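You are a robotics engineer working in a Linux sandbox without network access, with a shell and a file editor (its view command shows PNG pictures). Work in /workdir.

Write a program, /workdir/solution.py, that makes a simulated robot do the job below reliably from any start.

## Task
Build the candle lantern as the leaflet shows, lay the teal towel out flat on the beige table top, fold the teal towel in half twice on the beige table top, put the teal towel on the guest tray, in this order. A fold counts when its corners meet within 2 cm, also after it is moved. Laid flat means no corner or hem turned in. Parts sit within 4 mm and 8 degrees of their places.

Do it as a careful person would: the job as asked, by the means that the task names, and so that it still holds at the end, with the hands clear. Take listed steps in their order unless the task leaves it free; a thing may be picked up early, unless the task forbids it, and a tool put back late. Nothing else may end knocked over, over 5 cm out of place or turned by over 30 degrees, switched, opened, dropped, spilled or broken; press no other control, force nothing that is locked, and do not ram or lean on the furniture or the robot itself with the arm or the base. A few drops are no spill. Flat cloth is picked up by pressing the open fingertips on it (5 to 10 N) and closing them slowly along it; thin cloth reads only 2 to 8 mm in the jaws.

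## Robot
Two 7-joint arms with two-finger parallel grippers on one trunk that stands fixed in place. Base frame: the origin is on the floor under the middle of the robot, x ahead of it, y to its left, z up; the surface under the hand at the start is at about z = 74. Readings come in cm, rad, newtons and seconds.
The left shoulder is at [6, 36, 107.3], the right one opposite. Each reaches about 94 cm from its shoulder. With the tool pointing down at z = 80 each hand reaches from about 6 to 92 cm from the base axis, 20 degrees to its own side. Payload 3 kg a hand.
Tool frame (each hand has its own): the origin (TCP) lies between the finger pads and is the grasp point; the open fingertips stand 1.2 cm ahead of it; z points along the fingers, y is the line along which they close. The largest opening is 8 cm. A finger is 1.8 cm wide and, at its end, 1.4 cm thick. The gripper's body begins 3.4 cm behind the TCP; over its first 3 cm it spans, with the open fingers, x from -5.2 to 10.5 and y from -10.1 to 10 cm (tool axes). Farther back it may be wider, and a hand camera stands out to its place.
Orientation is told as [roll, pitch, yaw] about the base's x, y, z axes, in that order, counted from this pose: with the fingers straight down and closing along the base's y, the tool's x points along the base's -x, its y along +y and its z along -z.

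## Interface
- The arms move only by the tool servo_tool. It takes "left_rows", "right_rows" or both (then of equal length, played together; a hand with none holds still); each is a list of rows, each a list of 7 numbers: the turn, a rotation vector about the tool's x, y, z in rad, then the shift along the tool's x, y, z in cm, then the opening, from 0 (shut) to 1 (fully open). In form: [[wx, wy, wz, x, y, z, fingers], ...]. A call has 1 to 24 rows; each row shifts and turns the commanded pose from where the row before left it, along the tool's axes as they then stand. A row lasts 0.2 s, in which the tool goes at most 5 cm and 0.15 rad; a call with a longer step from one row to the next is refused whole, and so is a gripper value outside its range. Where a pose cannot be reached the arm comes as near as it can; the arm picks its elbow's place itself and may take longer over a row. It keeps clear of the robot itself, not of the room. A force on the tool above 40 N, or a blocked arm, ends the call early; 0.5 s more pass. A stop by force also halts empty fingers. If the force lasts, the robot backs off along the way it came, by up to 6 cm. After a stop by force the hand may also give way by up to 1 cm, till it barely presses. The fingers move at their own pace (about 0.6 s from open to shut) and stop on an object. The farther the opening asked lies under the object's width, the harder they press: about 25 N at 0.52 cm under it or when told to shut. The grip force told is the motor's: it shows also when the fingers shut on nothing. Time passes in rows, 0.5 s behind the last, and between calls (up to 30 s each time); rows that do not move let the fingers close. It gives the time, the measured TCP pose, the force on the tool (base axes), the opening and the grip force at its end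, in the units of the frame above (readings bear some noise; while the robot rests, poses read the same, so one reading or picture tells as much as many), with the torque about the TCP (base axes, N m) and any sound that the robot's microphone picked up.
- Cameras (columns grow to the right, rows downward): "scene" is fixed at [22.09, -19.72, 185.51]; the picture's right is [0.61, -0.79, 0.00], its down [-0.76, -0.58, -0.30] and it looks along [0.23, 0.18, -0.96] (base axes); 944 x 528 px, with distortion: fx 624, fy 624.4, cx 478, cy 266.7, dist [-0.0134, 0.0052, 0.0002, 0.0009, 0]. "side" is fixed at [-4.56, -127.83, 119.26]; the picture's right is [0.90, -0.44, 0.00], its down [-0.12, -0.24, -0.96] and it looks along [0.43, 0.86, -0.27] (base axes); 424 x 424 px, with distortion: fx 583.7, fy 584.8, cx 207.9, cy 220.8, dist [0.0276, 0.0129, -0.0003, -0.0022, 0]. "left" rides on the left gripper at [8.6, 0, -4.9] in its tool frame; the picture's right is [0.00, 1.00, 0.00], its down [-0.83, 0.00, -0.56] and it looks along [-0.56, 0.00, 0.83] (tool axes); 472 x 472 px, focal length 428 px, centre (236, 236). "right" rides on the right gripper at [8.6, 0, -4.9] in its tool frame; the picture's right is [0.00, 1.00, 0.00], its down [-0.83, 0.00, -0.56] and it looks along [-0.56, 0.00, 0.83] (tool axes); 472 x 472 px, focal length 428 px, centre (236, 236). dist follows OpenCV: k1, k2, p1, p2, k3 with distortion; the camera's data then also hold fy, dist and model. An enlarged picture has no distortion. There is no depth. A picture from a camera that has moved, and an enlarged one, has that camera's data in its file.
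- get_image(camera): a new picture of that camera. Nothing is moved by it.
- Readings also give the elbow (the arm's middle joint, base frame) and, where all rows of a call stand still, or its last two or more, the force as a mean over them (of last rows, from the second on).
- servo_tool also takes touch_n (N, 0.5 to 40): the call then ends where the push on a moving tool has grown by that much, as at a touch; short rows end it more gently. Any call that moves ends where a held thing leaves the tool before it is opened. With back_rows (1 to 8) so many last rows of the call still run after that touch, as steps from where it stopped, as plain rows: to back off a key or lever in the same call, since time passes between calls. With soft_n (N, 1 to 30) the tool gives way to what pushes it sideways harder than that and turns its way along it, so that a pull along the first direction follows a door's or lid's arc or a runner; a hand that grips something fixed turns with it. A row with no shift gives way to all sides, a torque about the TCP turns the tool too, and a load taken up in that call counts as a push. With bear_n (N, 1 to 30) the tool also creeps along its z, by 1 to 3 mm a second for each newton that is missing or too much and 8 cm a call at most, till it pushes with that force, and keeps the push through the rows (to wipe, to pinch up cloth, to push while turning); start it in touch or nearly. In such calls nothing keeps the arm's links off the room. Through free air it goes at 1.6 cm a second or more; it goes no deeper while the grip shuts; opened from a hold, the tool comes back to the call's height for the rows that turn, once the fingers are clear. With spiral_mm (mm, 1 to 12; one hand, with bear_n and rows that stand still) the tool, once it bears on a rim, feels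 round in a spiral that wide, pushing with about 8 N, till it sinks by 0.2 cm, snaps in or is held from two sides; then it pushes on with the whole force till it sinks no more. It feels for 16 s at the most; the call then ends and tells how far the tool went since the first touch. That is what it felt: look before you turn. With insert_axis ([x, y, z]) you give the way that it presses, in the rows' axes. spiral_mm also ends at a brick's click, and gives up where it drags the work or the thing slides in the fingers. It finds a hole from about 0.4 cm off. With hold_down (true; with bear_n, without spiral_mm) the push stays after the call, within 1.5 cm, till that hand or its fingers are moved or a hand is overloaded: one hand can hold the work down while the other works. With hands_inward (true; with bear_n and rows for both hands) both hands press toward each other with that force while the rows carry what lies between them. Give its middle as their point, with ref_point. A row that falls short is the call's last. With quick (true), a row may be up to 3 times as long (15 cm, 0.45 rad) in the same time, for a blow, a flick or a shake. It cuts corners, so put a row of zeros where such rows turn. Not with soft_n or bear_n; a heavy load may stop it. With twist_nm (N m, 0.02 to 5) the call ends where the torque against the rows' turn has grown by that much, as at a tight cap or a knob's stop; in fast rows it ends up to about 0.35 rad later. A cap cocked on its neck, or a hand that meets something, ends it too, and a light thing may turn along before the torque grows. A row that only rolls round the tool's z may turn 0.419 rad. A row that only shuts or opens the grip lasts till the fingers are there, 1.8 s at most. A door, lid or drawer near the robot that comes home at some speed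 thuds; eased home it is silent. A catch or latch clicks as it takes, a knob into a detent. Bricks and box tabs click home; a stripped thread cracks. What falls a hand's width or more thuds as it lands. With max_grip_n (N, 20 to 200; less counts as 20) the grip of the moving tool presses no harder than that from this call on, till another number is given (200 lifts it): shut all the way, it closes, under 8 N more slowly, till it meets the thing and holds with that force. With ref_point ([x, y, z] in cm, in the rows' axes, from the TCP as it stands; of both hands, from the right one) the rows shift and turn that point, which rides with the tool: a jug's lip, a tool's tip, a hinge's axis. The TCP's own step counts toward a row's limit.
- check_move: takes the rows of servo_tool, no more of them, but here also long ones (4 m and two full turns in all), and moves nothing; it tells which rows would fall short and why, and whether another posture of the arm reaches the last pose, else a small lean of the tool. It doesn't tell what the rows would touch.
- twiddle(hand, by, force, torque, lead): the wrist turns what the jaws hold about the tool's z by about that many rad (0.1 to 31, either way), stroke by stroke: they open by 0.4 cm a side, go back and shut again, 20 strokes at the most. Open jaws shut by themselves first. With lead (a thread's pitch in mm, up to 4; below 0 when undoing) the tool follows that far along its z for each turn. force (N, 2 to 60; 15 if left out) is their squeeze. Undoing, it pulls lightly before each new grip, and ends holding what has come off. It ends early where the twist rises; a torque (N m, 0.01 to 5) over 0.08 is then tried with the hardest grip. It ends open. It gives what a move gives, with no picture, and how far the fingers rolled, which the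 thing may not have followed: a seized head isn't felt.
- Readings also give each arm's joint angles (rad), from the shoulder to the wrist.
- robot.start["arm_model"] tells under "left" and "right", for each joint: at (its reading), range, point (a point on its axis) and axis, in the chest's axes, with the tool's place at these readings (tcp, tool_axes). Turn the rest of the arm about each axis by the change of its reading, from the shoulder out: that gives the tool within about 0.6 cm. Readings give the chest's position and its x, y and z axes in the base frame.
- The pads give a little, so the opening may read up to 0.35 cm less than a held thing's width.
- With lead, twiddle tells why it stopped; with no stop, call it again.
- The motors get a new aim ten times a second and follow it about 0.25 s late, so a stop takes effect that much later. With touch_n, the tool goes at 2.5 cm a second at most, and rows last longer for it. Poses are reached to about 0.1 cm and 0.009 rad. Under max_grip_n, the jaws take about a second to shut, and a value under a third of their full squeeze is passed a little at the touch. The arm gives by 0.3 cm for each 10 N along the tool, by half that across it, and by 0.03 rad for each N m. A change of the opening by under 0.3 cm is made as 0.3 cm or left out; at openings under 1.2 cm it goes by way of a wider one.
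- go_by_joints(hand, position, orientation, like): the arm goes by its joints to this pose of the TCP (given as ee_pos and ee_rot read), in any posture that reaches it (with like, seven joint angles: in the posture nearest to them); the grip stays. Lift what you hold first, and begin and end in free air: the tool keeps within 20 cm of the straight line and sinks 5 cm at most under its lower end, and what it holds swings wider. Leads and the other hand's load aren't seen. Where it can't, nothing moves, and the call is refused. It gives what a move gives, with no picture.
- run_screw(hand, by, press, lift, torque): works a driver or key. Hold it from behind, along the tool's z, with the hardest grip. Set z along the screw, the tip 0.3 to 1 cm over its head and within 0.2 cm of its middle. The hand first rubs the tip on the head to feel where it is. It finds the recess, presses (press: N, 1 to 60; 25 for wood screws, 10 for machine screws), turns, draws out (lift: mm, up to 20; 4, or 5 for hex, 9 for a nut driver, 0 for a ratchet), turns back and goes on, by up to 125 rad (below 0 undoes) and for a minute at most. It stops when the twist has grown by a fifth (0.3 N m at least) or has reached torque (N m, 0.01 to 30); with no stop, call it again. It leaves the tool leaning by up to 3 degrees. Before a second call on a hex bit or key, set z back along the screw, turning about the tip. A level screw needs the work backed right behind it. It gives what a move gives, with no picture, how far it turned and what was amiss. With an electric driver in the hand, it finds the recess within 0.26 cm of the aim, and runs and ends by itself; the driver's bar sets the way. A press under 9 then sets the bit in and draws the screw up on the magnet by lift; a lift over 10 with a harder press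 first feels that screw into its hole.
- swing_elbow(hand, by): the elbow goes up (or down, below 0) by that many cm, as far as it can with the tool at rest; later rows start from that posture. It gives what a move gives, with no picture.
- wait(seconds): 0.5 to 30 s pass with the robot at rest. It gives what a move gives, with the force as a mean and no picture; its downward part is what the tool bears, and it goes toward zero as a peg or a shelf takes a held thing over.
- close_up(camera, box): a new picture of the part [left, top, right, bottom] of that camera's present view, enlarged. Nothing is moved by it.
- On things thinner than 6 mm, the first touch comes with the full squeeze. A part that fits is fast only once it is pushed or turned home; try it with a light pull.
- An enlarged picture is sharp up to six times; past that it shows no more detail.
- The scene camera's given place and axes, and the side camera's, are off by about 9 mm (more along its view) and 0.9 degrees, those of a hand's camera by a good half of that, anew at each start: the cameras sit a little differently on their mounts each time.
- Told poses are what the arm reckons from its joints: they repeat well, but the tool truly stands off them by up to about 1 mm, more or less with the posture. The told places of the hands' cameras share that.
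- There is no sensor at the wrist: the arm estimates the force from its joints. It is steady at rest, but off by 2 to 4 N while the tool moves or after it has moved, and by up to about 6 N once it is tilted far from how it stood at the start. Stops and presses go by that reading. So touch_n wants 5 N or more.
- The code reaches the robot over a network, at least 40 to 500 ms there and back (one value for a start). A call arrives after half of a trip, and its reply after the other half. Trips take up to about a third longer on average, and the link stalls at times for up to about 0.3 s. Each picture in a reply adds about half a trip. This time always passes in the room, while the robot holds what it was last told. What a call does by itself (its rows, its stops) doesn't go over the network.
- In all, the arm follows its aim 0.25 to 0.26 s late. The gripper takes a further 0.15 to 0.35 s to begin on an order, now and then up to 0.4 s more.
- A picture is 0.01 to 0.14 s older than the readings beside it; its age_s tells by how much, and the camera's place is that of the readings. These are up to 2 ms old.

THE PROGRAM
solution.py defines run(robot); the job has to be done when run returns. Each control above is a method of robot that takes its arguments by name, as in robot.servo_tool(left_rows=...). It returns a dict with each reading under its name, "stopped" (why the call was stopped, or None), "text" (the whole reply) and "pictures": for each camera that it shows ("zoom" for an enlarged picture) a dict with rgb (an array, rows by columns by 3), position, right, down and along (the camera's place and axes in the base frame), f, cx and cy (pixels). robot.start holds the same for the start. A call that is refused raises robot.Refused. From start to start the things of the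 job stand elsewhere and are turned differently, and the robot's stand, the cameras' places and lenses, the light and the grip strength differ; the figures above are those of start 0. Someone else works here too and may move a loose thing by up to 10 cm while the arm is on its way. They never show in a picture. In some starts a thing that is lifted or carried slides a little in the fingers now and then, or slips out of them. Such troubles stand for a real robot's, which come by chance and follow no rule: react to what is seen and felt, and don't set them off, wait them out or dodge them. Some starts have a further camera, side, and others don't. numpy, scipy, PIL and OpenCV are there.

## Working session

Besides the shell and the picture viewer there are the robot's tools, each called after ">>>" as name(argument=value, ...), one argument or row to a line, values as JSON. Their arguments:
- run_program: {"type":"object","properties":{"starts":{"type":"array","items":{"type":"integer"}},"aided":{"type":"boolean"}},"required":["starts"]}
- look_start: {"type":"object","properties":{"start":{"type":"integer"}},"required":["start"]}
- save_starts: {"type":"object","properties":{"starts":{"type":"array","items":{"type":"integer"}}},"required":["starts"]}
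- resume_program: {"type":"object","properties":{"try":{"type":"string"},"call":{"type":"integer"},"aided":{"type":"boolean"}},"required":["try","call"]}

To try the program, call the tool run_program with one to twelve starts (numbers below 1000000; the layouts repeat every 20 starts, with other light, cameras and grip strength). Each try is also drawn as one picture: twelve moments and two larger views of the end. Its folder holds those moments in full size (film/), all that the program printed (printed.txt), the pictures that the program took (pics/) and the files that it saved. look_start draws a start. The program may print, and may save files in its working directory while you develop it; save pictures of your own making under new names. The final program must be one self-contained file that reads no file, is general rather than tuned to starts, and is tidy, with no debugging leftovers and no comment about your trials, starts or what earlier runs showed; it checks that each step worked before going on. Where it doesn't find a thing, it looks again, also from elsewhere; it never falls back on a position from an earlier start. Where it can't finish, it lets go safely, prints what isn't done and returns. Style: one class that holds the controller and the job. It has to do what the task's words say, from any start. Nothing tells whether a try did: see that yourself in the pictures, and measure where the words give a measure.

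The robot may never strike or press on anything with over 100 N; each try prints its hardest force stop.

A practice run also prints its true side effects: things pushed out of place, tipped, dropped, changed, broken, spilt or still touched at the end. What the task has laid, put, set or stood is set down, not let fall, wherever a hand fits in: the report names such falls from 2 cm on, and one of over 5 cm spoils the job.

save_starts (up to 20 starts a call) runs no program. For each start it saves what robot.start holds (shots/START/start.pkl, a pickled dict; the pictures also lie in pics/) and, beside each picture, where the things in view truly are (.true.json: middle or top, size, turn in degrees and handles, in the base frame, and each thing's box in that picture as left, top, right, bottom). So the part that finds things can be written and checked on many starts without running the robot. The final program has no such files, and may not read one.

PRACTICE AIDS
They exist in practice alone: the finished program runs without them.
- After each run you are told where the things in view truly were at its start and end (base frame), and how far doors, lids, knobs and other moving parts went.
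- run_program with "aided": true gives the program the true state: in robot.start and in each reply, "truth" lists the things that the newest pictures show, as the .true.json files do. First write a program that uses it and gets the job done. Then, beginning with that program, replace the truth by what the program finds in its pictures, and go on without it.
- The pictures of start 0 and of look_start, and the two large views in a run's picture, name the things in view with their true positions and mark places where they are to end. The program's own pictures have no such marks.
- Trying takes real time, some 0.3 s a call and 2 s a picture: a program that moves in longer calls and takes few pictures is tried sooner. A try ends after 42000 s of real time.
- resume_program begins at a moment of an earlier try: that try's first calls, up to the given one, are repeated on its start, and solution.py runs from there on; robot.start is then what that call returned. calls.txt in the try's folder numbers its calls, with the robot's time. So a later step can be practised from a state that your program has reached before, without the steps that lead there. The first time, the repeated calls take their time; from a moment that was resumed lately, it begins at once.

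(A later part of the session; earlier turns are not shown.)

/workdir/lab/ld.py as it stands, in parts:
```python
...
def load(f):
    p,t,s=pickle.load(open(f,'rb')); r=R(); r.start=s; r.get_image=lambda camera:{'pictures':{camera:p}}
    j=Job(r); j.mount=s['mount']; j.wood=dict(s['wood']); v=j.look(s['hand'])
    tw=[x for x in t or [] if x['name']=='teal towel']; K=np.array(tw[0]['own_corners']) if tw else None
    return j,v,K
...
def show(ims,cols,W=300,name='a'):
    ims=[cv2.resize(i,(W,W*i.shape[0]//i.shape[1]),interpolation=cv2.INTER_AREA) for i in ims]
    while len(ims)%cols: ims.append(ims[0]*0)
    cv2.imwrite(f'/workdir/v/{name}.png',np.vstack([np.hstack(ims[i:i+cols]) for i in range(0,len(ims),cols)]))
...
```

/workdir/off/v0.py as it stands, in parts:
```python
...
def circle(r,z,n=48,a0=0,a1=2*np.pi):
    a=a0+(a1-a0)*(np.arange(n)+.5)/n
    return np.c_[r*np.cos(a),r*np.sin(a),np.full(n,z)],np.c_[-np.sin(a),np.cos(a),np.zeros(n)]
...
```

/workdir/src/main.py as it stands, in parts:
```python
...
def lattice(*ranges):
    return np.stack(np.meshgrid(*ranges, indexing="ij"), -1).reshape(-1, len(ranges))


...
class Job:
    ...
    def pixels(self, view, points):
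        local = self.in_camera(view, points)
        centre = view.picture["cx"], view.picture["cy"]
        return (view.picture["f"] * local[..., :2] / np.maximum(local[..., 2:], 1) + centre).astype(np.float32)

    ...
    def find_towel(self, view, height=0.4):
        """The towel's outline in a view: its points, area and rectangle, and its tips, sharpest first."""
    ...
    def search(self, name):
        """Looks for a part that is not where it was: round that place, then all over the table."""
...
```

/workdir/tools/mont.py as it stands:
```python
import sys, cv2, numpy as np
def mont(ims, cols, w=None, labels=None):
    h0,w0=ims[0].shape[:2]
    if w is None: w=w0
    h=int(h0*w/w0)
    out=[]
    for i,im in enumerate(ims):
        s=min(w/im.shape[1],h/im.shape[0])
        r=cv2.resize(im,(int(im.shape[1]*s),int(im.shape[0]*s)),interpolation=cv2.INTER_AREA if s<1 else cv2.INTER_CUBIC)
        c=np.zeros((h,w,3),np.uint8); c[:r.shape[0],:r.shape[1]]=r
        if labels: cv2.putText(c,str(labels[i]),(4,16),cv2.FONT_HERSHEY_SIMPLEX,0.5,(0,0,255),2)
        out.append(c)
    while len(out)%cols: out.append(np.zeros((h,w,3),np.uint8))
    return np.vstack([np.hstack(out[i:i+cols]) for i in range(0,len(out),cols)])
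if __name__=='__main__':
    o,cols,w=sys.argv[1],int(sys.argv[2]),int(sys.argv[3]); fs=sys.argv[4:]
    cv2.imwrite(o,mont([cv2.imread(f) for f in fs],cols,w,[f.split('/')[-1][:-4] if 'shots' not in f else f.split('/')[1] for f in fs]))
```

```bash
cd /workdir && sed -n '/def first_fold/,/return half/p' src/main_v2.py; cat > tools/f1.py <<'E'
import sys,re,glob,json,numpy as np
np.set_printoptions(precision=1,suppress=True,floatmode='fixed',linewidth=200)
def vs(s): return [np.array(v.split(),float) for v in re.findall(r'\[([-\d. ]+)\]',s)]
for run in sys.argv[1:]:
 for d in sorted(glob.glob(f'runs/{run}_start*')):
    L=open(d+'/log.txt').read().split('\n')
    for i,l in enumerate(L):
        if not l.startswith('DATA'): continue
        r=json.loads(l[5:]); K=np.array(r['K'])
        if r['tag']=='flat':
            o=np.argsort(K[:,1]); b=sorted(o[:2],key=lambda i:K[i,0]); t=sorted(o[2:],key=lambda i:K[i,0]); O=[b[0],t[0],t[1],b[1]]; P=r; i0=i; F=K[O]
        if r['tag']=='half':
            blk=L[i0:i]; pin=[x for x in blk if ' pinch ' in x]; rel=[x for x in blk if ' release ' in x]
            if not rel: continue
            H=K[O]; T=vs(pin[0].split('|')[1])[::2]; g=re.findall(r' g(\S+)',pin[0]); T2=vs(rel[0].split('|')[1])[::2]
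            # offsets of the pinch from the true midline, and from the long hems
            mn,mf=(F[0]+F[1])[:2]/2,(F[2]+F[3])[:2]/2; u=(mf-mn)/np.linalg.norm(mf-mn); w=np.array([-u[1],u[0]])
            print(d[5:8],d[-2:],f"v{r.get('v')} ps{P['psi']:.2f} n{P['near']:.2f} f{P['far']:.2f} | n{(H[1]-H[0])[:2]} f{(H[2]-H[3])[:2]} | off R{(T[1][:2]-mn)@w:.1f} L{(T[0][:2]-mn)@w:.1f} in R{(T[1][:2]-mn)@u:.1f} L{(mf-T[0][:2])@u:.1f} g{g} dx{T2[1][0]-T[1][0]:.1f} | botN{(H[0]-T2[1])[:2]} topN{(H[1]-T2[1])[:2]} botF{(H[3]-T2[0])[:2]} topF{(H[2]-T2[0])[:2]}",'SHORT'*any('SHORT' in x for x in blk))
E
python3 tools/f1.py 040 041
```

```text
    def first_fold(self, towel):
        """Lifts the towel by its short midline, so that it hangs double, and lays it down to the right.

        The next fold will push the inner layer out by its own thickness. To share that between both
        pairs of corners, the wrists lean apart here, which sets the upper layer a little nearer.
        """
        outward, reach = -across(self.leftward(towel)), TOWEL.width / 2 - 3.2
        x, y = max(self.near + 16.5, 42.5), -5
        spots = {hand: self.crossing(towel, outward, SIDE[hand] * reach).mean(0) + 0.3 * across(outward) for hand in HANDS}
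        lean = max((0.05, 0.15, 0.25), key=lambda pitch: pitch - self.strain("left", above(spots["left"] + (1, -3), 2), attitude(0, pitch)))
        pitches, rolls = {"left": lean, "right": lean - 0.35}, {"left": TUNE.far, "right": -TUNE.near}
        grips = {hand: (spots[hand], attitude(heading(outward) + TUNE.psi, pitches[hand])) for hand in HANDS}

        def paths(points):
            return {hand: [(above((x + SIDE[hand] * reach, y + back), height),
                            tilted(attitude(TUNE.psi, pitches[hand]), vec(0, 1), np.clip(rolls[hand], -most, most)))
                           for back, height, most in points] for hand in HANDS}

        self.travel({hand: (above(xy, 18) + (0, 6 * SIDE[hand], 0), axes, 6.0) for hand, (xy, axes) in grips.items()})
        if self.pinch(grips, 6.0, start=2.0):
            raise RuntimeError("the towel's midline could not be pinched")
        self.move(paths([(5, 12, 0), (7, 25, 0.5), (26, 24, 1.2)]), 3)
        self.note(self.robot.wait(seconds=1.5))
        self.check_hold(HANDS)
        self.move(paths([(23, 22.5, 1.2), (15, 19.7, 1.2), (10, 13.3, 1.0), (5, 7.5, 0.7), (2, 4.6, 0.35), (0, 3, 0.2)]), 4.8)
        self.release(HANDS)
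        self.rise(HANDS, 8)
        half = self.look_at_towel(vec(x + 2, y + 10), 50)
        self.check_fold(half, TOWEL.width, TOWEL.length / 2)
        return half
040 40 vNone ps-0.12 n0.60 f-0.06 | n[-1.0  0.3] f[-1.0  0.9] | off R0.1 L0.2 in R3.3 L2.6 g['0.44', '0.61'] dx0.6 | botN[-2.4 20.0] topN[-3.4 20.3] botF[ 4.3 19.6] topF[ 3.3 20.5] 
040 43 vNone ps-0.06 n0.55 f-0.16 | n[-0.3  0.8] f[-0.3  0.4] | off R0.3 L0.6 in R3.3 L2.2 g['0.44', '0.64'] dx-0.1 | botN[-2.6 19.9] topN[-2.9 20.7] botF[ 3.7 20.0] topF[ 3.4 20.4] 
040 43 vNone ps-0.20 n0.70 f-0.17 | n[-0.4  0.1] f[-0.6  0.6] | off R0.5 L0.5 in R3.5 L2.6 g['0.44', '0.48'] dx-0.4 | botN[-2.9 20.1] topN[-3.3 20.2] botF[ 3.8 20.0] topF[ 3.2 20.6] 
040 46 vNone ps-0.07 n0.61 f0.53 | n[-3.5 -3.2] f[-1.4  5.8] | off R0.5 L0.2 in R3.2 L2.4 g['0.42', '0.42'] dx0.6 | botN[-0.7 21.5] topN[-4.2 18.3] botF[ 3.6 14.0] topF[ 2.2 19.8] 
040 49 vNone ps-0.05 n0.76 f0.41 | n[-0.9  0.6] f[-1.1  1.1] | off R0.4 L0.3 in R3.2 L2.5 g['0.65', '0.65'] dx1.0 | botN[-2.1 20.3] topN[-3.0 20.9] botF[ 4.5 18.8] topF[ 3.4 19.9] 
040 51 vNone ps-0.17 n0.76 f-0.13 | n[-0.7 -0.1] f[-1.1  0.7] | off R0.1 L0.2 in R3.4 L2.2 g['0.43', '0.44'] dx-0.6 | botN[-2.7 20.2] topN[-3.4 20.1] botF[ 3.6 19.7] topF[ 2.5 20.4] 
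040 54 vNone ps-0.21 n0.62 f0.05 | n[-0.6  0.2] f[-0.7  1.1] | off R0.2 L0.3 in R3.4 L2.4 g['0.45', '0.45'] dx-1.0 | botN[-1.8 20.1] topN[-2.4 20.3] botF[ 4.5 19.0] topF[ 3.8 20.1] 
041 60 v48 ps-0.08 n0.54 f0.29 | n[-1.2  0.8] f[-1.4  2.5] | off R0.2 L0.2 in R3.6 L2.2 g['0.4', '0.42'] dx9.0 | botN[-2.1 19.4] topN[-3.3 20.2] botF[ 4.4 17.2] topF[ 3.0 19.7] 
041 60 v62 ps-0.20 n0.47 f0.68 | n[-1.3  0.0] f[-1.5  0.8] | off R0.5 L0.3 in R3.4 L2.4 g['0.55', '0.43'] dx7.5 | botN[-2.1 20.4] topN[-3.4 20.4] botF[ 4.6 19.1] topF[ 3.1 19.9] 
041 61 v75 ps-0.09 n0.46 f0.56 | n[-1.1  0.5] f[-1.3  3.0] | off R0.1 L0.2 in R3.0 L3.0 g['0.45', '0.46'] dx1.2 | botN[-1.2 20.1] topN[-2.3 20.6] botF[ 5.0 16.8] topF[ 3.7 19.8] 
041 62 v64 ps-0.14 n0.63 f0.33 | n[-1.5  0.3] f[-1.6  1.4] | off R0.1 L0.1 in R3.6 L2.3 g['0.47', '0.6'] dx2.1 | botN[-2.0 20.0] topN[-3.5 20.3] botF[ 4.6 18.5] topF[ 3.0 19.9] 
041 62 v84 ps-0.12 n0.64 f0.26 | n[-0.9  0.2] f[-0.5  1.6] | off R0.3 L0.5 in R3.6 L2.1 g['0.42', '0.45'] dx1.7 | botN[-2.2 20.2] topN[-3.1 20.4] botF[ 4.0 18.2] topF[ 3.5 19.8] 
041 65 v48 ps-0.09 n0.55 f0.65 | n[-1.1  1.2] f[1.8 5.2] | off R0.2 L0.3 in R3.6 L2.2 g['0.45', '0.59'] dx0.2 | botN[-1.8 19.8] topN[-2.9 21.0] botF[ 1.9 14.3] topF[ 3.7 19.5] 
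041 65 v67 ps-0.19 n0.54 f0.63 | n[-2.4 -1.4] f[-2.3  2.6] | off R0.7 L0.3 in R3.6 L1.9 g['0.63', '0.63'] dx-0.8 | botN[-1.8 20.3] topN[-4.2 18.9] botF[ 4.4 17.5] topF[ 2.1 20.1] 
041 67 v48 ps-0.17 n0.55 f0.59 | n[-0.6  0.9] f[-0.4  2.6] | off R0.7 L0.2 in R2.9 L2.1 g['0.43', '0.65'] dx4.4 | botN[-2.0 19.9] topN[-2.6 20.8] botF[ 4.2 17.2] topF[ 3.8 19.8] 
041 67 v66 ps-0.14 n0.51 f0.22 | n[-0.6  0.5] f[-0.8  1.4] | off R0.2 L0.2 in R3.5 L2.4 g['0.49', '0.61'] dx3.9 | botN[-2.5 19.7] topN[-3.1 20.2] botF[ 4.3 18.5] topF[ 3.5 19.9] 
041 68 v53 ps-0.17 n0.45 f0.37 | n[-1.1  0.6] f[-1.2  2.0] | off R0.5 L0.1 in R3.4 L2.3 g['0.44', '0.62'] dx2.5 | botN[-2.3 19.8] topN[-3.4 20.4] botF[ 4.3 17.6] topF[ 3.1 19.6] 
041 68 v66 ps-0.19 n0.51 f0.36 | n[-2.3  0.0] f[-1.8  2.1] | off R-0.0 L0.1 in R3.4 L2.1 g['0.62', '0.62'] dx2.8 | botN[-1.8 19.8] topN[-4.1 19.8] botF[ 4.4 17.7] topF[ 2.6 19.8] 
041 70 v59 ps-0.16 n0.46 f0.31 | n[-2.0  0.0] f[-2.1  2.5] | off R0.1 L0.3 in R3.6 L2.3 g['0.46', '0.46'] dx2.3 | botN[-1.2 20.3] topN[-3.2 20.3] botF[ 5.3 17.4] topF[ 3.2 19.9] 
041 73 v73 ps-0.14 n0.49 f0.26 | n[-1.5  1.3] f[-1.8  2.2] | off R0.3 L0.4 in R3.4 L2.7 g['0.46', '0.46'] dx0.2 | botN[-1.1 19.4] topN[-2.6 20.7] botF[ 5.3 17.1] topF[ 3.5 19.3] 
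041 74 v54 ps-0.09 n0.46 f0.61 | n[-2.9 -2.5] f[-2.7  4.5] | off R0.9 L0.6 in R3.1 L2.5 g['0.4', '0.4'] dx0.9 | botN[-1.0 20.6] topN[-3.9 18.1] botF[ 5.3 15.7] topF[ 2.6 20.2] 
041 75 v74 ps-0.18 n0.53 f0.66 | n[-2.4  0.2] f[-2.4  3.4] | off R0.0 L0.3 in R3.4 L2.3 g['0.45', '0.45'] dx-0.1 | botN[-0.7 20.2] topN[-3.1 20.4] botF[ 5.6 16.4] topF[ 3.2 19.8] 
041 78 v46 ps-0.12 n0.57 f0.62 | n[-1.4  0.1] f[-1.6  2.3] | off R0.5 L0.4 in R3.5 L2.6 g['0.46', '0.46'] dx0.4 | botN[-1.5 20.3] topN[-2.9 20.4] botF[ 5.1 17.2] topF[ 3.5 19.5] 
041 78 v67 ps-0.18 n0.61 f0.55 | n[-1.4  0.4] f[-1.3  2.5] | off R0.4 L0.3 in R3.3 L2.8 g['0.49', '0.61'] dx0.4 | botN[-1.2 20.1] topN[-2.6 20.5] botF[ 5.2 17.3] topF[ 3.9 19.8] 
```

```bash
cd /workdir && cat dev/x14.py; ls runs | tail -50 | tr '\n' ' '; cut -c1-260 runs/036*/log.txt
```

```text
def _zoom(j,xy,cam='side',r=17):
    p=j.robot.start['pictures'].get(cam) or j.cams.get(cam)
    if not p: return
    d=np.array([p['right'],p['down'],p['along']])@(above(xy,3)-p['position']); u,v=p['cx']+p['f']*d[0]/d[2],p['cy']+p['f']*d[1]/d[2]; w=p['f']*r/d[2]; H,W=p['rgb'].shape[:2]
    try:
        x=j.robot.close_up(camera=cam,box=[int(max(0,u-w)),int(max(0,v-w)),int(min(W,u+w)),int(min(H,v+w))]); j.robot.n+=1
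        _pickle.dump((dict(x['pictures']['zoom']),x.get('truth'),{}),open(f'p{j.robot.n:03d}_zoom_{cam}.pkl','wb'))
    except Exception as e: print('zoom',e)
def _flip(j,half,V):
    grips,base={},{}; axis=j.leftward(half); out=-across(axis); A,O=((half.points-half.box.middle)@np.c_[axis,out]).T
    for h,along in(('left',half.box.width/2-V.a),('right',V.b-half.box.width/2)):
        ax=attitude(heading(axis)-math.pi/2-SIDE[h]*math.pi/2,-.25); b=half.box.middle+along*axis
        hi=np.percentile(O[np.abs(A-along)<1],99); grips[h]=(b+(hi-V.m2)*out,ax); base[h]=b+hi*out-1.2*ax[:2,2]
    _edge(j,grips,out,V.m2+.8,.6,2,V.force)
    P=lambda pts:{h:[(above(base[h]+s*out,z),_tilt(grips[h][1],-out,r)) for s,z,r in pts] for h in HANDS}
    j.move(P(V.lift),3.5); j.note(j.robot.wait(seconds=1.5)); _T(j,'hang'); print('   TCP',_f(j.at('left'),1),_f(j.pose['left'][1][:,2]),j.state['left_joint angles'],j.state['right_joint angles'])
    if min(j.gap(h) for h in HANDS)<.55: raise RuntimeError('one layer')
    j.move(P(V.lay+V.drag),4.8); _T(j,'laid'); print('   TCP',_f(j.at('left'),1))
    K=_K(j); hem=(K[1][0]+K[2][0])/2 if K[2][2]>-1 else j.at('left')[0]+24.3; d=hem-base['left'][0]; print('   hem',_f(hem),'from TCP',_f(hem-j.at('left')[0]))
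    for h in HANDS: base[h]=base[h]+d*out
    j.move(P(V.back),2.5); _T(j,'low'); print('   TCP',_f(j.at('left'),1)); _snap(j,'low','left')
    j.play({h:[(j.at(h)+(*(out*(g-1)/2),0),j.pose[h][1],g) for g in np.linspace(1.6,V.wide,7)] for h in HANDS}); _T(j,'open'); _snap(j,'open','left')
    for h in HANDS: j.held[h]=None
    j.rise(HANDS,10,2); _T(j,'gone')
    return j.look_at_towel((base['left']+base['right'])/2-8*out,42)
def _sled(j,p,V):
    axis=j.leftward(p); out=across(axis); A,O=((p.points-p.box.middle)@np.c_[axis,out]).T
    inner=p.box.middle+V.k*axis+(np.percentile(O[np.abs(A-V.k)<1.5],99)-V.m)*out; yaw=heading(axis); print('   inner',_f(inner))
    _edge(j,{'right':(inner,attitude(yaw))},out,V.m+.8,1.2,4,V.kforce); _snap(j,'closed'); xy=j.at('right')[:2]
    bay=j.tray.middle+TRAY.bay*j.tray.axis+(-V.k,0); end=math.pi
    pts=[(xy+1*out,4.5,yaw),(xy+(-4,-3),5,yaw+.4),(xy+(-5,-9),5,yaw+1),(xy+(-3,-16),5,end),(bay+(0,22),5,end),(bay+(0,17),V.Z,end)]
    j.move({'right':[(above(q,z),attitude(y)) for q,z,y in pts]},2); _T(j,'before rim'); _zoom(j,j.at('right')[:2]); print(j.state['right_joint angles'])
    j.move({'right':[(above(bay+(0,7),V.Z),),(above(bay+(0,3),V.Z),)]},2); _T(j,'on rim'); _zoom(j,j.at('right')[:2])
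    e=V.m-1-7.5
    j.move({'right':[(above(bay+(0,e-1),V.Z-1.5),),(above(bay+(0,e-1.5),5),)]},1.5); _T(j,'in'); _zoom(j,bay)
    j.move({'right':[(above(bay+(0,e-1.5),3.4),)]},0.5,touch_n=6); _T(j,'down')
    j.play({'right':[(j.at('right')+(0,-(g-1.8)/2,0),j.pose['right'][1],g) for g in np.linspace(2.2,V.m+1,8)]}); j.held['right']=None
    j.rise(['right'],8,2); _T(j,'placed')
    return j.look_at_towel(bay,42)
def _job(j):
    _setup(j); j.cams={'side':dict(position=vec(34.94,-104.98,112.12),along=vec(.2177,.9194,-.3277),right=unit(vec(.9194,-.2177,0)),down=np.cross(vec(.2177,.9194,-.3277),unit(vec(.9194,-.2177,0))),f=452,cx=212,cy=212,rgb=np.zeros((424,424)))}; half=j.find_towel(j.look('right')); _T(j,'half')
    r=.9
    V=Record(a=2.5,b=3.0,m2=4.6,force=10,lift=[(-5,4,-.1),(-9,13,.2),(-12,24,.6),(-6,30,r),(-1,29,r)],lay=[(-4,27.5,r),(-12,24.5,r),(-21,16,.7)],drag=[(-27,8,.2),(-31,4.8,0)],
        back=[(-24,4.8,0),(-21,5.8,0),(-16,7,0),(-9,7,0),(-5,5,0),(-3.7,3.4,0)],wide=5.5,k=1.5,m=5.5,kforce=10,Z=8.5)
    _sled(j,_flip(j,half,V),V)
017_start25 018_start18 019_start0 019_start1 019_start2 019_start3 020_start18 021_start18 022_start18 023_start18 024_start18 025_start18 026_start18 027_start18 028_start18 029_start18 030_start18 031_start18 032_start18 033_start18 034_start18 035_start18 036_start18 037_start18 038_start18 039_start18 040_start40 040_start42 040_start43 040_start44 040_start46 040_start48 040_start49 040_start51 040_start53 040_start54 040_start58 040_start59 041_start60 041_start61 041_start62 041_start64 041_start65 041_start67 041_start68 041_start70 041_start73 041_start74 041_start75 041_start78   half t284 [69.8 16.3 0.8] [40.2 16.2 0.7] [40.2 15.3 0.3] [69.8 15.6 0.3] spread 29.6 g 7.99 7.99 0.0 0.0
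   inner tip z {lef:1.08 rig:1.09}
  closed t296 [66.8 15.9 1.6] [40.8 16.3 0.7] [40.7 15.4 0.3] [66.3 15.1 0.2] spread 26.1 g 0.96 0.91 26.4 25.7
   TCP ['[66.3 14.3 75.8]', '[66.7 -3.9 75.9]']
  hang t301 [69.1 16.1 29.0] [70.1 17.2 2.0] [72.3 16.3 1.4] [70.4 15.2 27.7] spread 3.2 g 0.84 0.79 22.8 23.7
   TCP [68.9 14.5 102.5] [0.76 -0.25 -0.61] [0.258, 0.279, 0.117, 2.272, 0.201, -0.333, -1.559] [1.065, 0.461, -0.728, 2.079, -0.538, -0.251, -0.571]
   SHORT left [] [39.0 14.5 78.8] [49.9 14.3 91.0] [1.082, 0.227, -0.595, 2.789, -0.003, -0.574, -1.108]
   SHORT right [] [39.1 -3.9 78.8] [49.1 -4.0 90.1] [1.705, 0.524, -1.077, 2.615, -0.304, -0.461, -0.483]
  laid t304 [50.2 15.9 17.4] [64.8 16.4 0.3] [66.6 15.3 0.8] [51.2 15.1 15.8] spread 16.4 g 0.86 0.77 23.1 23.6
   TCP [49.9 14.3 91.0]
   hem 65.70 from TCP 15.83
   ELBOW [33.49, 44.0, 122.9]
  low t308 [62.5 16.2 3.6] [65.6 16.1 0.3] [67.3 15.0 0.8] [62.3 15.4 1.5] spread 5.0 g 0.84 0.72 21.7 22.2
   TCP [62.0 14.6 77.5]
  open t310 [64.4 16.4 3.4] [65.9 16.1 0.3] [67.6 15.0 0.9] [62.9 15.4 1.3] spread 4.7 g 5.54 5.52 0.1 0.6
   ELBOW [30.4, 44.5, 127.19]
  gone t312 [64.7 16.1 3.4] [65.9 16.1 0.3] [67.6 15.0 0.9] [62.9 15.4 1.4] spread 4.7 g 5.52 5.52 0.0 0.0
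322s #17 look_at_towel  -> towel(area 371 24.1x16.6 at [59.3 5.3] ax [0.04 1.00] tips [52 18]115 [68 15]118 [66 -5]122 [51 -5]122 [66 17]137) v4 T [64.7 16.1 3.4] [65.9 16.1 0.3] [67.6 15.0 0.9] [62.9 15.4 1.4] open 0.27
   inner [56.88 6.91]
   inner tip z {rig:1.60}
  closed t334 [64.1 16.3 3.4] [65.2 16.5 0.3] [67.0 15.5 0.9] [62.4 15.7 1.4] spread 4.6 g 7.99 1.39 0.2 25.5
   TCP ['[55.7 7.0 76.2]']
  before rim t341 [44.4 -26.5 2.5] [44.6 -25.4 0.3] [45.2 -23.4 0.9] [46.1 -28.1 1.4] spread 4.8 g 7.99 1.01 0.1 22.0
[-0.955, 0.602, 0.965, 2.34, -0.897, 0.642, -2.435]
  on rim t343 [44.4 -41.7 2.2] [44.4 -39.8 0.9] [44.7 -38.4 2.3] [45.1 -41.3 1.8] spread 3.3 g 7.99 1.01 0.1 21.8
  in t346 [44.3 -46.7 2.6] [44.5 -44.8 0.9] [45.1 -43.2 1.6] [45.0 -46.3 1.8] spread 3.6 g 7.99 1.01 0.1 21.9
  down t347 [44.2 -46.5 2.6] [44.4 -44.7 0.9] [45.0 -43.1 1.5] [44.9 -46.2 1.8] spread 3.5 g 7.99 1.01 0.0 21.1
  placed t351 [44.0 -46.4 2.7] [44.2 -44.5 0.9] [44.8 -42.9 1.5] [44.6 -46.1 1.8] spread 3.6 g 7.99 6.55 0.1 0.0
   SHORT right ['look_at_towel'] [57.7 -48.5 108.1] [56.1 -52.8 98.7] [-1.552, 1.721, 1.908, 1.998, -1.367, 1.957, -3.641]
   SHORT right ['look_at_towel'] [55.7 -50.3 126.1] [56.0 -52.7 98.8] [-1.552, 1.721, 1.911, 2.002, -1.363, 1.958, -3.639]
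   SHORT right ['look_at_towel'] [55.7 -50.3 126.1] [56.1 -52.6 98.9] [-1.546, 1.717, 1.911, 1.995, -1.356, 1.96, -3.643]
   SHORT right ['look_at_towel'] [55.8 -50.3 126.1] [56.0 -52.5 99.1] [-1.548, 1.716, 1.915, 1.997, -1.353, 1.96, -3.641]
   SHORT right ['look_at_towel'] [55.7 -50.3 126.1] [56.1 -52.4 99.2] [-1.545, 1.714, 1.915, 1.997, -1.351, 1.962, -3.646]
359s #43 look_at_towel  -> towel(area 328 24.8x17.8 at [55.0 -50.3] ax [0.99 0.16] CUT tips [46 -60]115 [44 -43]122 [43 -47]130) v13 T [44.0 -46.4 2.7] [44.2 -44.5 0.9] [44.8 -42.9 1.5] [44.6 -46.1 1.8] open 0.27
END 359.4 real 662
```

```bash
cd /workdir && cat tools/pk.py lab/ld.py; ls runs/041_start68 | head -100 | tr '\n' ' '; ls runs/041_start68/pics | wc -l
```

```text
import sys,pickle,cv2,subprocess,os
os.makedirs('/tmp/pk',exist_ok=True); out=[]
for f in sys.argv[3:]:
    if f.endswith('.pkl'):
        n='/tmp/pk/'+f.split('/')[-2].replace('start','')+'_'+os.path.basename(f)[:-4]+'.png'; cv2.imwrite(n,pickle.load(open(f,'rb'))[0]['rgb'][...,::-1]); out.append(n)
    else: out.append(f)
subprocess.run(['python','/workdir/tools/mont.py','/workdir/v/a.png',sys.argv[1],sys.argv[2]]+out)
import sys,pickle,glob,re,numpy as np,cv2
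sys.path.insert(0,'/workdir/src'); import importlib, main as M
from main import *
class R: pass
def load(f):
    p,t,s=pickle.load(open(f,'rb')); r=R(); r.start=s; r.get_image=lambda camera:{'pictures':{camera:p}}
    j=Job(r); j.mount=s['mount']; j.wood=dict(s['wood']); v=j.look(s['hand'])
    tw=[x for x in t or [] if x['name']=='teal towel']; K=np.array(tw[0]['own_corners']) if tw else None
    return j,v,K
def looks(run):
    for d in sorted(glob.glob(f'/workdir/runs/{run}_start*')):
        for l in open(d+'/log.txt'):
            if m:=re.search(r' look_at_towel .*area (\d+) .* v(\d+)',l):
                yield d.split('start')[1],int(m[2]),int(m[1]),glob.glob(f'{d}/p{int(m[2]):03d}*.pkl')[0]
def show(ims,cols,W=300,name='a'):
    ims=[cv2.resize(i,(W,W*i.shape[0]//i.shape[1]),interpolation=cv2.INTER_AREA) for i in ims]
    while len(ims)%cols: ims.append(ims[0]*0)
    cv2.imwrite(f'/workdir/v/{name}.png',np.vstack([np.hstack(ims[i:i+cols]) for i in range(0,len(ims),cols)]))
def img(v):
    im=v.picture['rgb'][:350,:,::-1].astype(np.float32); return np.ascontiguousarray(np.clip(im*170/np.percentile(im,80),0,255).astype(np.uint8))
arm.txt calls.txt film film.png log.txt p001_find_tray_r.pkl p002_survey_l.pkl p003_part_views_l.pkl p004_part_views_l.pkl p005_part_views_l.pkl p006_part_views_l.pkl p007_survey_r.pkl p008_survey_r.pkl p009_survey_r.pkl p010_survey_r.pkl p011_survey_r.pkl p012_survey_r.pkl p013_find_tray_r.pkl p014_survey_l.pkl p015_survey_l.pkl p016_survey_l.pkl p017_look_at_towel_r.pkl p018_sight_ring_r.pkl p019_pick_r.pkl p020_pick_r.pkl p021_sight_ring_r.pkl p022_sight_ring_r.pkl p023_sight_ring_l.pkl p024_pick_l.pkl p025_find_tray_r.pkl p026_search_l.pkl p027_search_l.pkl p028_search_l.pkl p029_sight_ring_l.pkl p030_pick_l.pkl p031_sight_ring_r.pkl p032_pick_r.pkl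 p033_pick_r.pkl p034_sight_ring_r.pkl p035_sight_ring_r.pkl p036_sight_ring_l.pkl p037_pick_l.pkl p038_sight_ring_r.pkl p039_pick_r.pkl p040_pick_r.pkl p041_sight_ring_r.pkl p042_sight_ring_r.pkl p043_look_at_towel_r.pkl p044_take_tip_r.pkl p045_trail_l.pkl p046_take_tip_l.pkl p047_trail_r.pkl p048_take_tip_r.pkl p049_trail_l.pkl p050_take_tip_l.pkl p051_look_at_towel_r.pkl p052_look_at_towel_r.pkl p053_look_at_towel_r.pkl p054_look_at_towel_r.pkl p055_look_at_towel_r.pkl p056_look_at_towel_r.pkl p057_look_at_towel_r.pkl p058_take_tip_r.pkl p059_trail_l.pkl p060_trail_l.pkl p061_take_tip_l.pkl p062_trail_r.pkl p063_take_tip_r.pkl p064_look_at_towel_r.pkl p065_look_at_towel_r.pkl p066_look_at_towel_r.pkl p067_look_at_towel_r.pkl p068_look_at_towel_r.pkl pics printed.txt solution.py 144
```

```bash
cd /workdir && cat > lab/p1.py <<'E'
from ld import *
import json
ims=[]; tag=sys.argv[2]
for d in sorted(glob.glob(f'/workdir/runs/{sys.argv[1]}_start*')):
    for l in open(d+'/log.txt'):
        if l.startswith('DATA'):
            r=json.loads(l[5:])
            if r['tag']!=tag: continue
            f=glob.glob(f"{d}/p{r['v']:03d}*.pkl")[0]; j,v,K=load(f)
            if np.abs(K-[0,0,74]-r['K']).max()>.3: continue
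            t=j.find_towel(v); c=t.box.middle; h=16 if tag!='half' else 19
            g=lattice(c[0]+np.linspace(h,-h,400),c[1]+np.linspace(h,-h,400),[75.2]); px=j.pixels(v,g).reshape(400,400,2)
            im=cv2.remap(v.picture['rgb'][...,::-1].copy(),px,None,cv2.INTER_CUBIC).astype(np.float32); im=np.clip((im-20)*200/(np.percentile(im,80)-20),0,255).astype(np.uint8)
            for k in K:
                q=np.unravel_index(np.argmin(((px-j.pixels(v,k))**2).sum(-1)),(400,400)); cv2.circle(im,(int(q[1]),int(q[0])),2,(0,0,255),-1)
            cv2.putText(im,f"{d[-2:]} v{r['v']}",(5,20),0,.6,(0,0,0),2); ims.append(im)
show(ims[:12],4,400)
E
cd lab && python3 p1.py 041 packet
```

```text
(no output)
```

View /workdir/v/a.png

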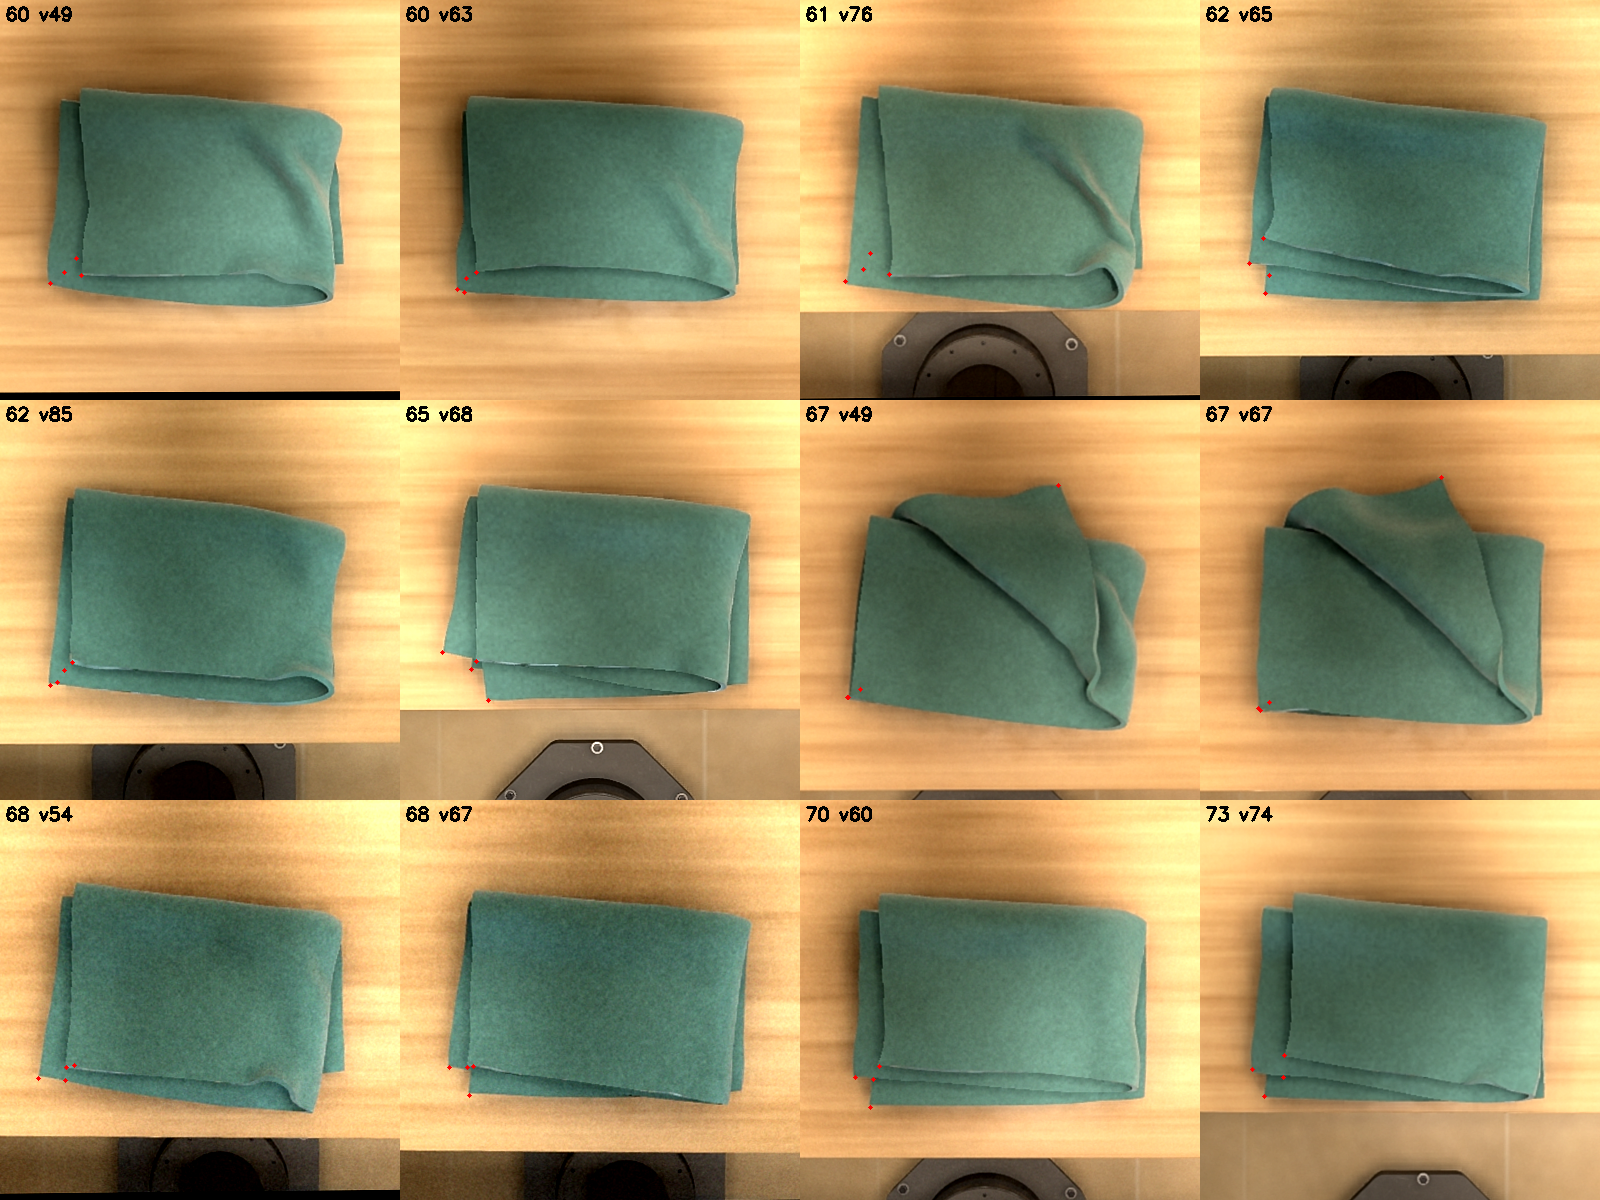

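```bash
cd /workdir
cat > tools/ed.py <<'E'
import sys,re,glob,numpy as np
np.set_printoptions(precision=1,suppress=True,floatmode='fixed')
def vs(s): return [np.array(v.split(),float) for v in re.findall(r'\[([-\d. ]+)\]',s)]
for d in sorted(glob.glob(f'runs/{sys.argv[1]}_start*')):
    L=open(d+'/log.txt').read().split('\n'); a0=0
    for i,l in enumerate(L):
        if m:=re.search(r' look_at_towel .*area (\d+) .* v(\d+)',l): a0=m[1]; v0=m[2]; i0=i
        if ' spread_by_edge  -> ' in l and '-> ?' not in l:
            blk=L[i0:i]; nxt=next((re.search(r'area (\d+)',x)[1] for x in L[i:] if 'look_at_towel' in x and 'area' in x),'?')
            var=[x[8:] for x in blk if x.startswith('VARIANT')]; st=[x for x in blk if ' stretch ' in x]; pin=[x for x in blk if ' pinch ' in x]
            e=[x for x in blk if 'long_edge' in x][0]; turn=re.search(r'turn=(\S+) ',e)[1]
            s=f"{d[-2:]} v{v0} {a0}->{nxt} {var} turn {turn} n{len(pin)} g{re.findall(r' g(\S+)',pin[-1])} span {re.search(r'-> (\S+)',st[0])[1][:4] if st else ''}"
            sp=[x for x in blk if ' spread ' in x]
            if sp and 'RAISED' not in l:
                K=vs(sp[0].split('|')[0]); H=vs(sp[0].split('|')[1])[::2]; K3=vs([x for x in L[i:] if 'look_at_towel' in x][0].split(' T ')[1])
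                for h in H:
                    k=int(np.argmin([np.linalg.norm((c-h)[:2]) for c in K])); o=h*[1,1,0]
                    s+=f" | {K[k]-o} {K3[k]-o}"
            else: s+=l[l.index('->'):][:70]
            print(s)
E
python3 tools/ed.py 041
```

```text
60 v46 540->1283 ['1 2.4 far'] turn -0.38 n1 g['0.34', '0.43'] span 41.3 | [0.4 0.0 4.9] [-4.1  1.6  0.4] | [ 0.1 -1.7  1.2] [-3.7 -1.7  1.1]
60 v59 717->1271 ['1 2.4 far'] turn 0.56 n1 g['0.33', '0.43'] span 40.6 | [0.1 1.1 2.7] [-2.8  2.2  0.3] | [ 0.1 -1.6  3.4] [-6.9 -0.5 -3.0]
60 v60 1271->1286 ['1 2.4 far'] turn 0.15 n1 g['0.34', '0.43'] span 41.3 | [0.1 2.0 2.1] [-1.1  2.0  0.8] | [ 0.2 -2.0  2.3] [-3.6 -1.8  1.0]
61 v72 864->1093 ['0 2.4 far'] turn 0.44 n1 g['0.62', '0.45'] span 36.3 | [0.1 2.5 1.4] [-0.9  2.5  2.7] | [5.2 4.2 1.8] [5.7 4.2 0.8]
61 v73 1093->1301 ['1 2.4 far'] turn 0.03 n1 g['0.46', '0.46'] span 41.4 | [0.1 1.8 1.2] [-3.6  2.0  1.3] | [ 0.2 -1.9  1.3] [-3.6 -1.9  1.1]
62 v61 746->1016 ['0 2.4 far'] turn 0.54 n1 g['0.62', '0.85'] span 39.9 | [0.8 2.5 0.9] [-3.0  1.8  3.5] | [ 0.3 -2.6  1.9] [-1.6 -2.7  2.9]
62 v62 1016->1291 ['1 6 far'] turn 0.15 n1 g['0.33', '0.53'] span 35.8 | [0.0 1.9 2.0] [-3.6  2.2  0.5] | [ 2.7 -1.1  4.2] [-4.3 -7.0  0.3]
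62 v82 673->1296 ['0 2.4 far'] turn 0.39 n1 g['0.7', '0.5'] span 43.1 | [2.9 0.2 1.0] [-4.2  3.1  0.6] | [0.4 1.4 5.2] [-5.1  1.6  0.3]
64 v51 731->361 ['0 6 far'] turn -0.57 n1 g['0.45', '0.61'] span RAIS-> RAISED stopped in row 6 (right hand): the held thing left the tool;Traceback (most recent call last):
  File "/workdir/tools/ed.py", line 15, in <module>
    K=vs(sp[0].split('|')[0]); H=vs(sp[0].split('|')[1])[::2]; K3=vs([x for x in L[i:] if 'look_at_towel' in x][0].split(' T ')[1])
                                                                     ~~~~~~~~~~~~~~~~~~~~~~~~~~~~~~~~~~~~~~~~~~~~~~~~~~~~~~~~~~^^^
IndexError: list index out of range
```

```bash
cd /workdir && cat tools/lt.py | head -30; python3 tools/lt.py 041 61,64,70,73,75 9 200
```

```text
import sys,re,glob,pickle,cv2,numpy as np
# montage of look_at_towel pictures after the lantern: lt.py run start,start.. [cols width]
ims=[]; cols=int(sys.argv[3]) if len(sys.argv)>3 else 7; W=int(sys.argv[4]) if len(sys.argv)>4 else 270
for s in sys.argv[2].split(','):
    d=f'runs/{sys.argv[1]}_start{s}'; vs=[]; last='0'
    for l in open(d+'/log.txt'):
        if ' insert chimney' in l and 'RAISED' not in l: vs=[]
        if m:=re.search(r' (spread_by_\w+|\w+_fold|put_on_tray|unroll\w*|turn_\w+_hem) +-> (RAISED)?',l): last=m[1].replace('spread_by_','')[:6]+('!' if m[2] else '')
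        if m:=re.search(r' look_at_towel .*area (\d+) .* v(\d+)',l): vs.append((int(m[2]),last,m[1])); last=''
    for v,t,a in vs:
        im=pickle.load(open(glob.glob(f'{d}/p{v:03d}*.pkl')[0],'rb'))[0]['rgb'][:350,:,::-1].astype(np.float32)
        im=np.clip(im*150/np.percentile(im,80),0,255).astype(np.uint8)
        im=cv2.resize(im,(W,W*350//472),interpolation=cv2.INTER_AREA); cv2.putText(im,f'{s} v{v} {t} {a}',(3,im.shape[0]-5),0,0.5,(0,0,255),2); ims.append(im)
while len(ims)%cols: ims.append(ims[0]*0)
cv2.imwrite('v/a.png',np.vstack([np.hstack(ims[i:i+cols]) for i in range(0,len(ims),cols)]))
```

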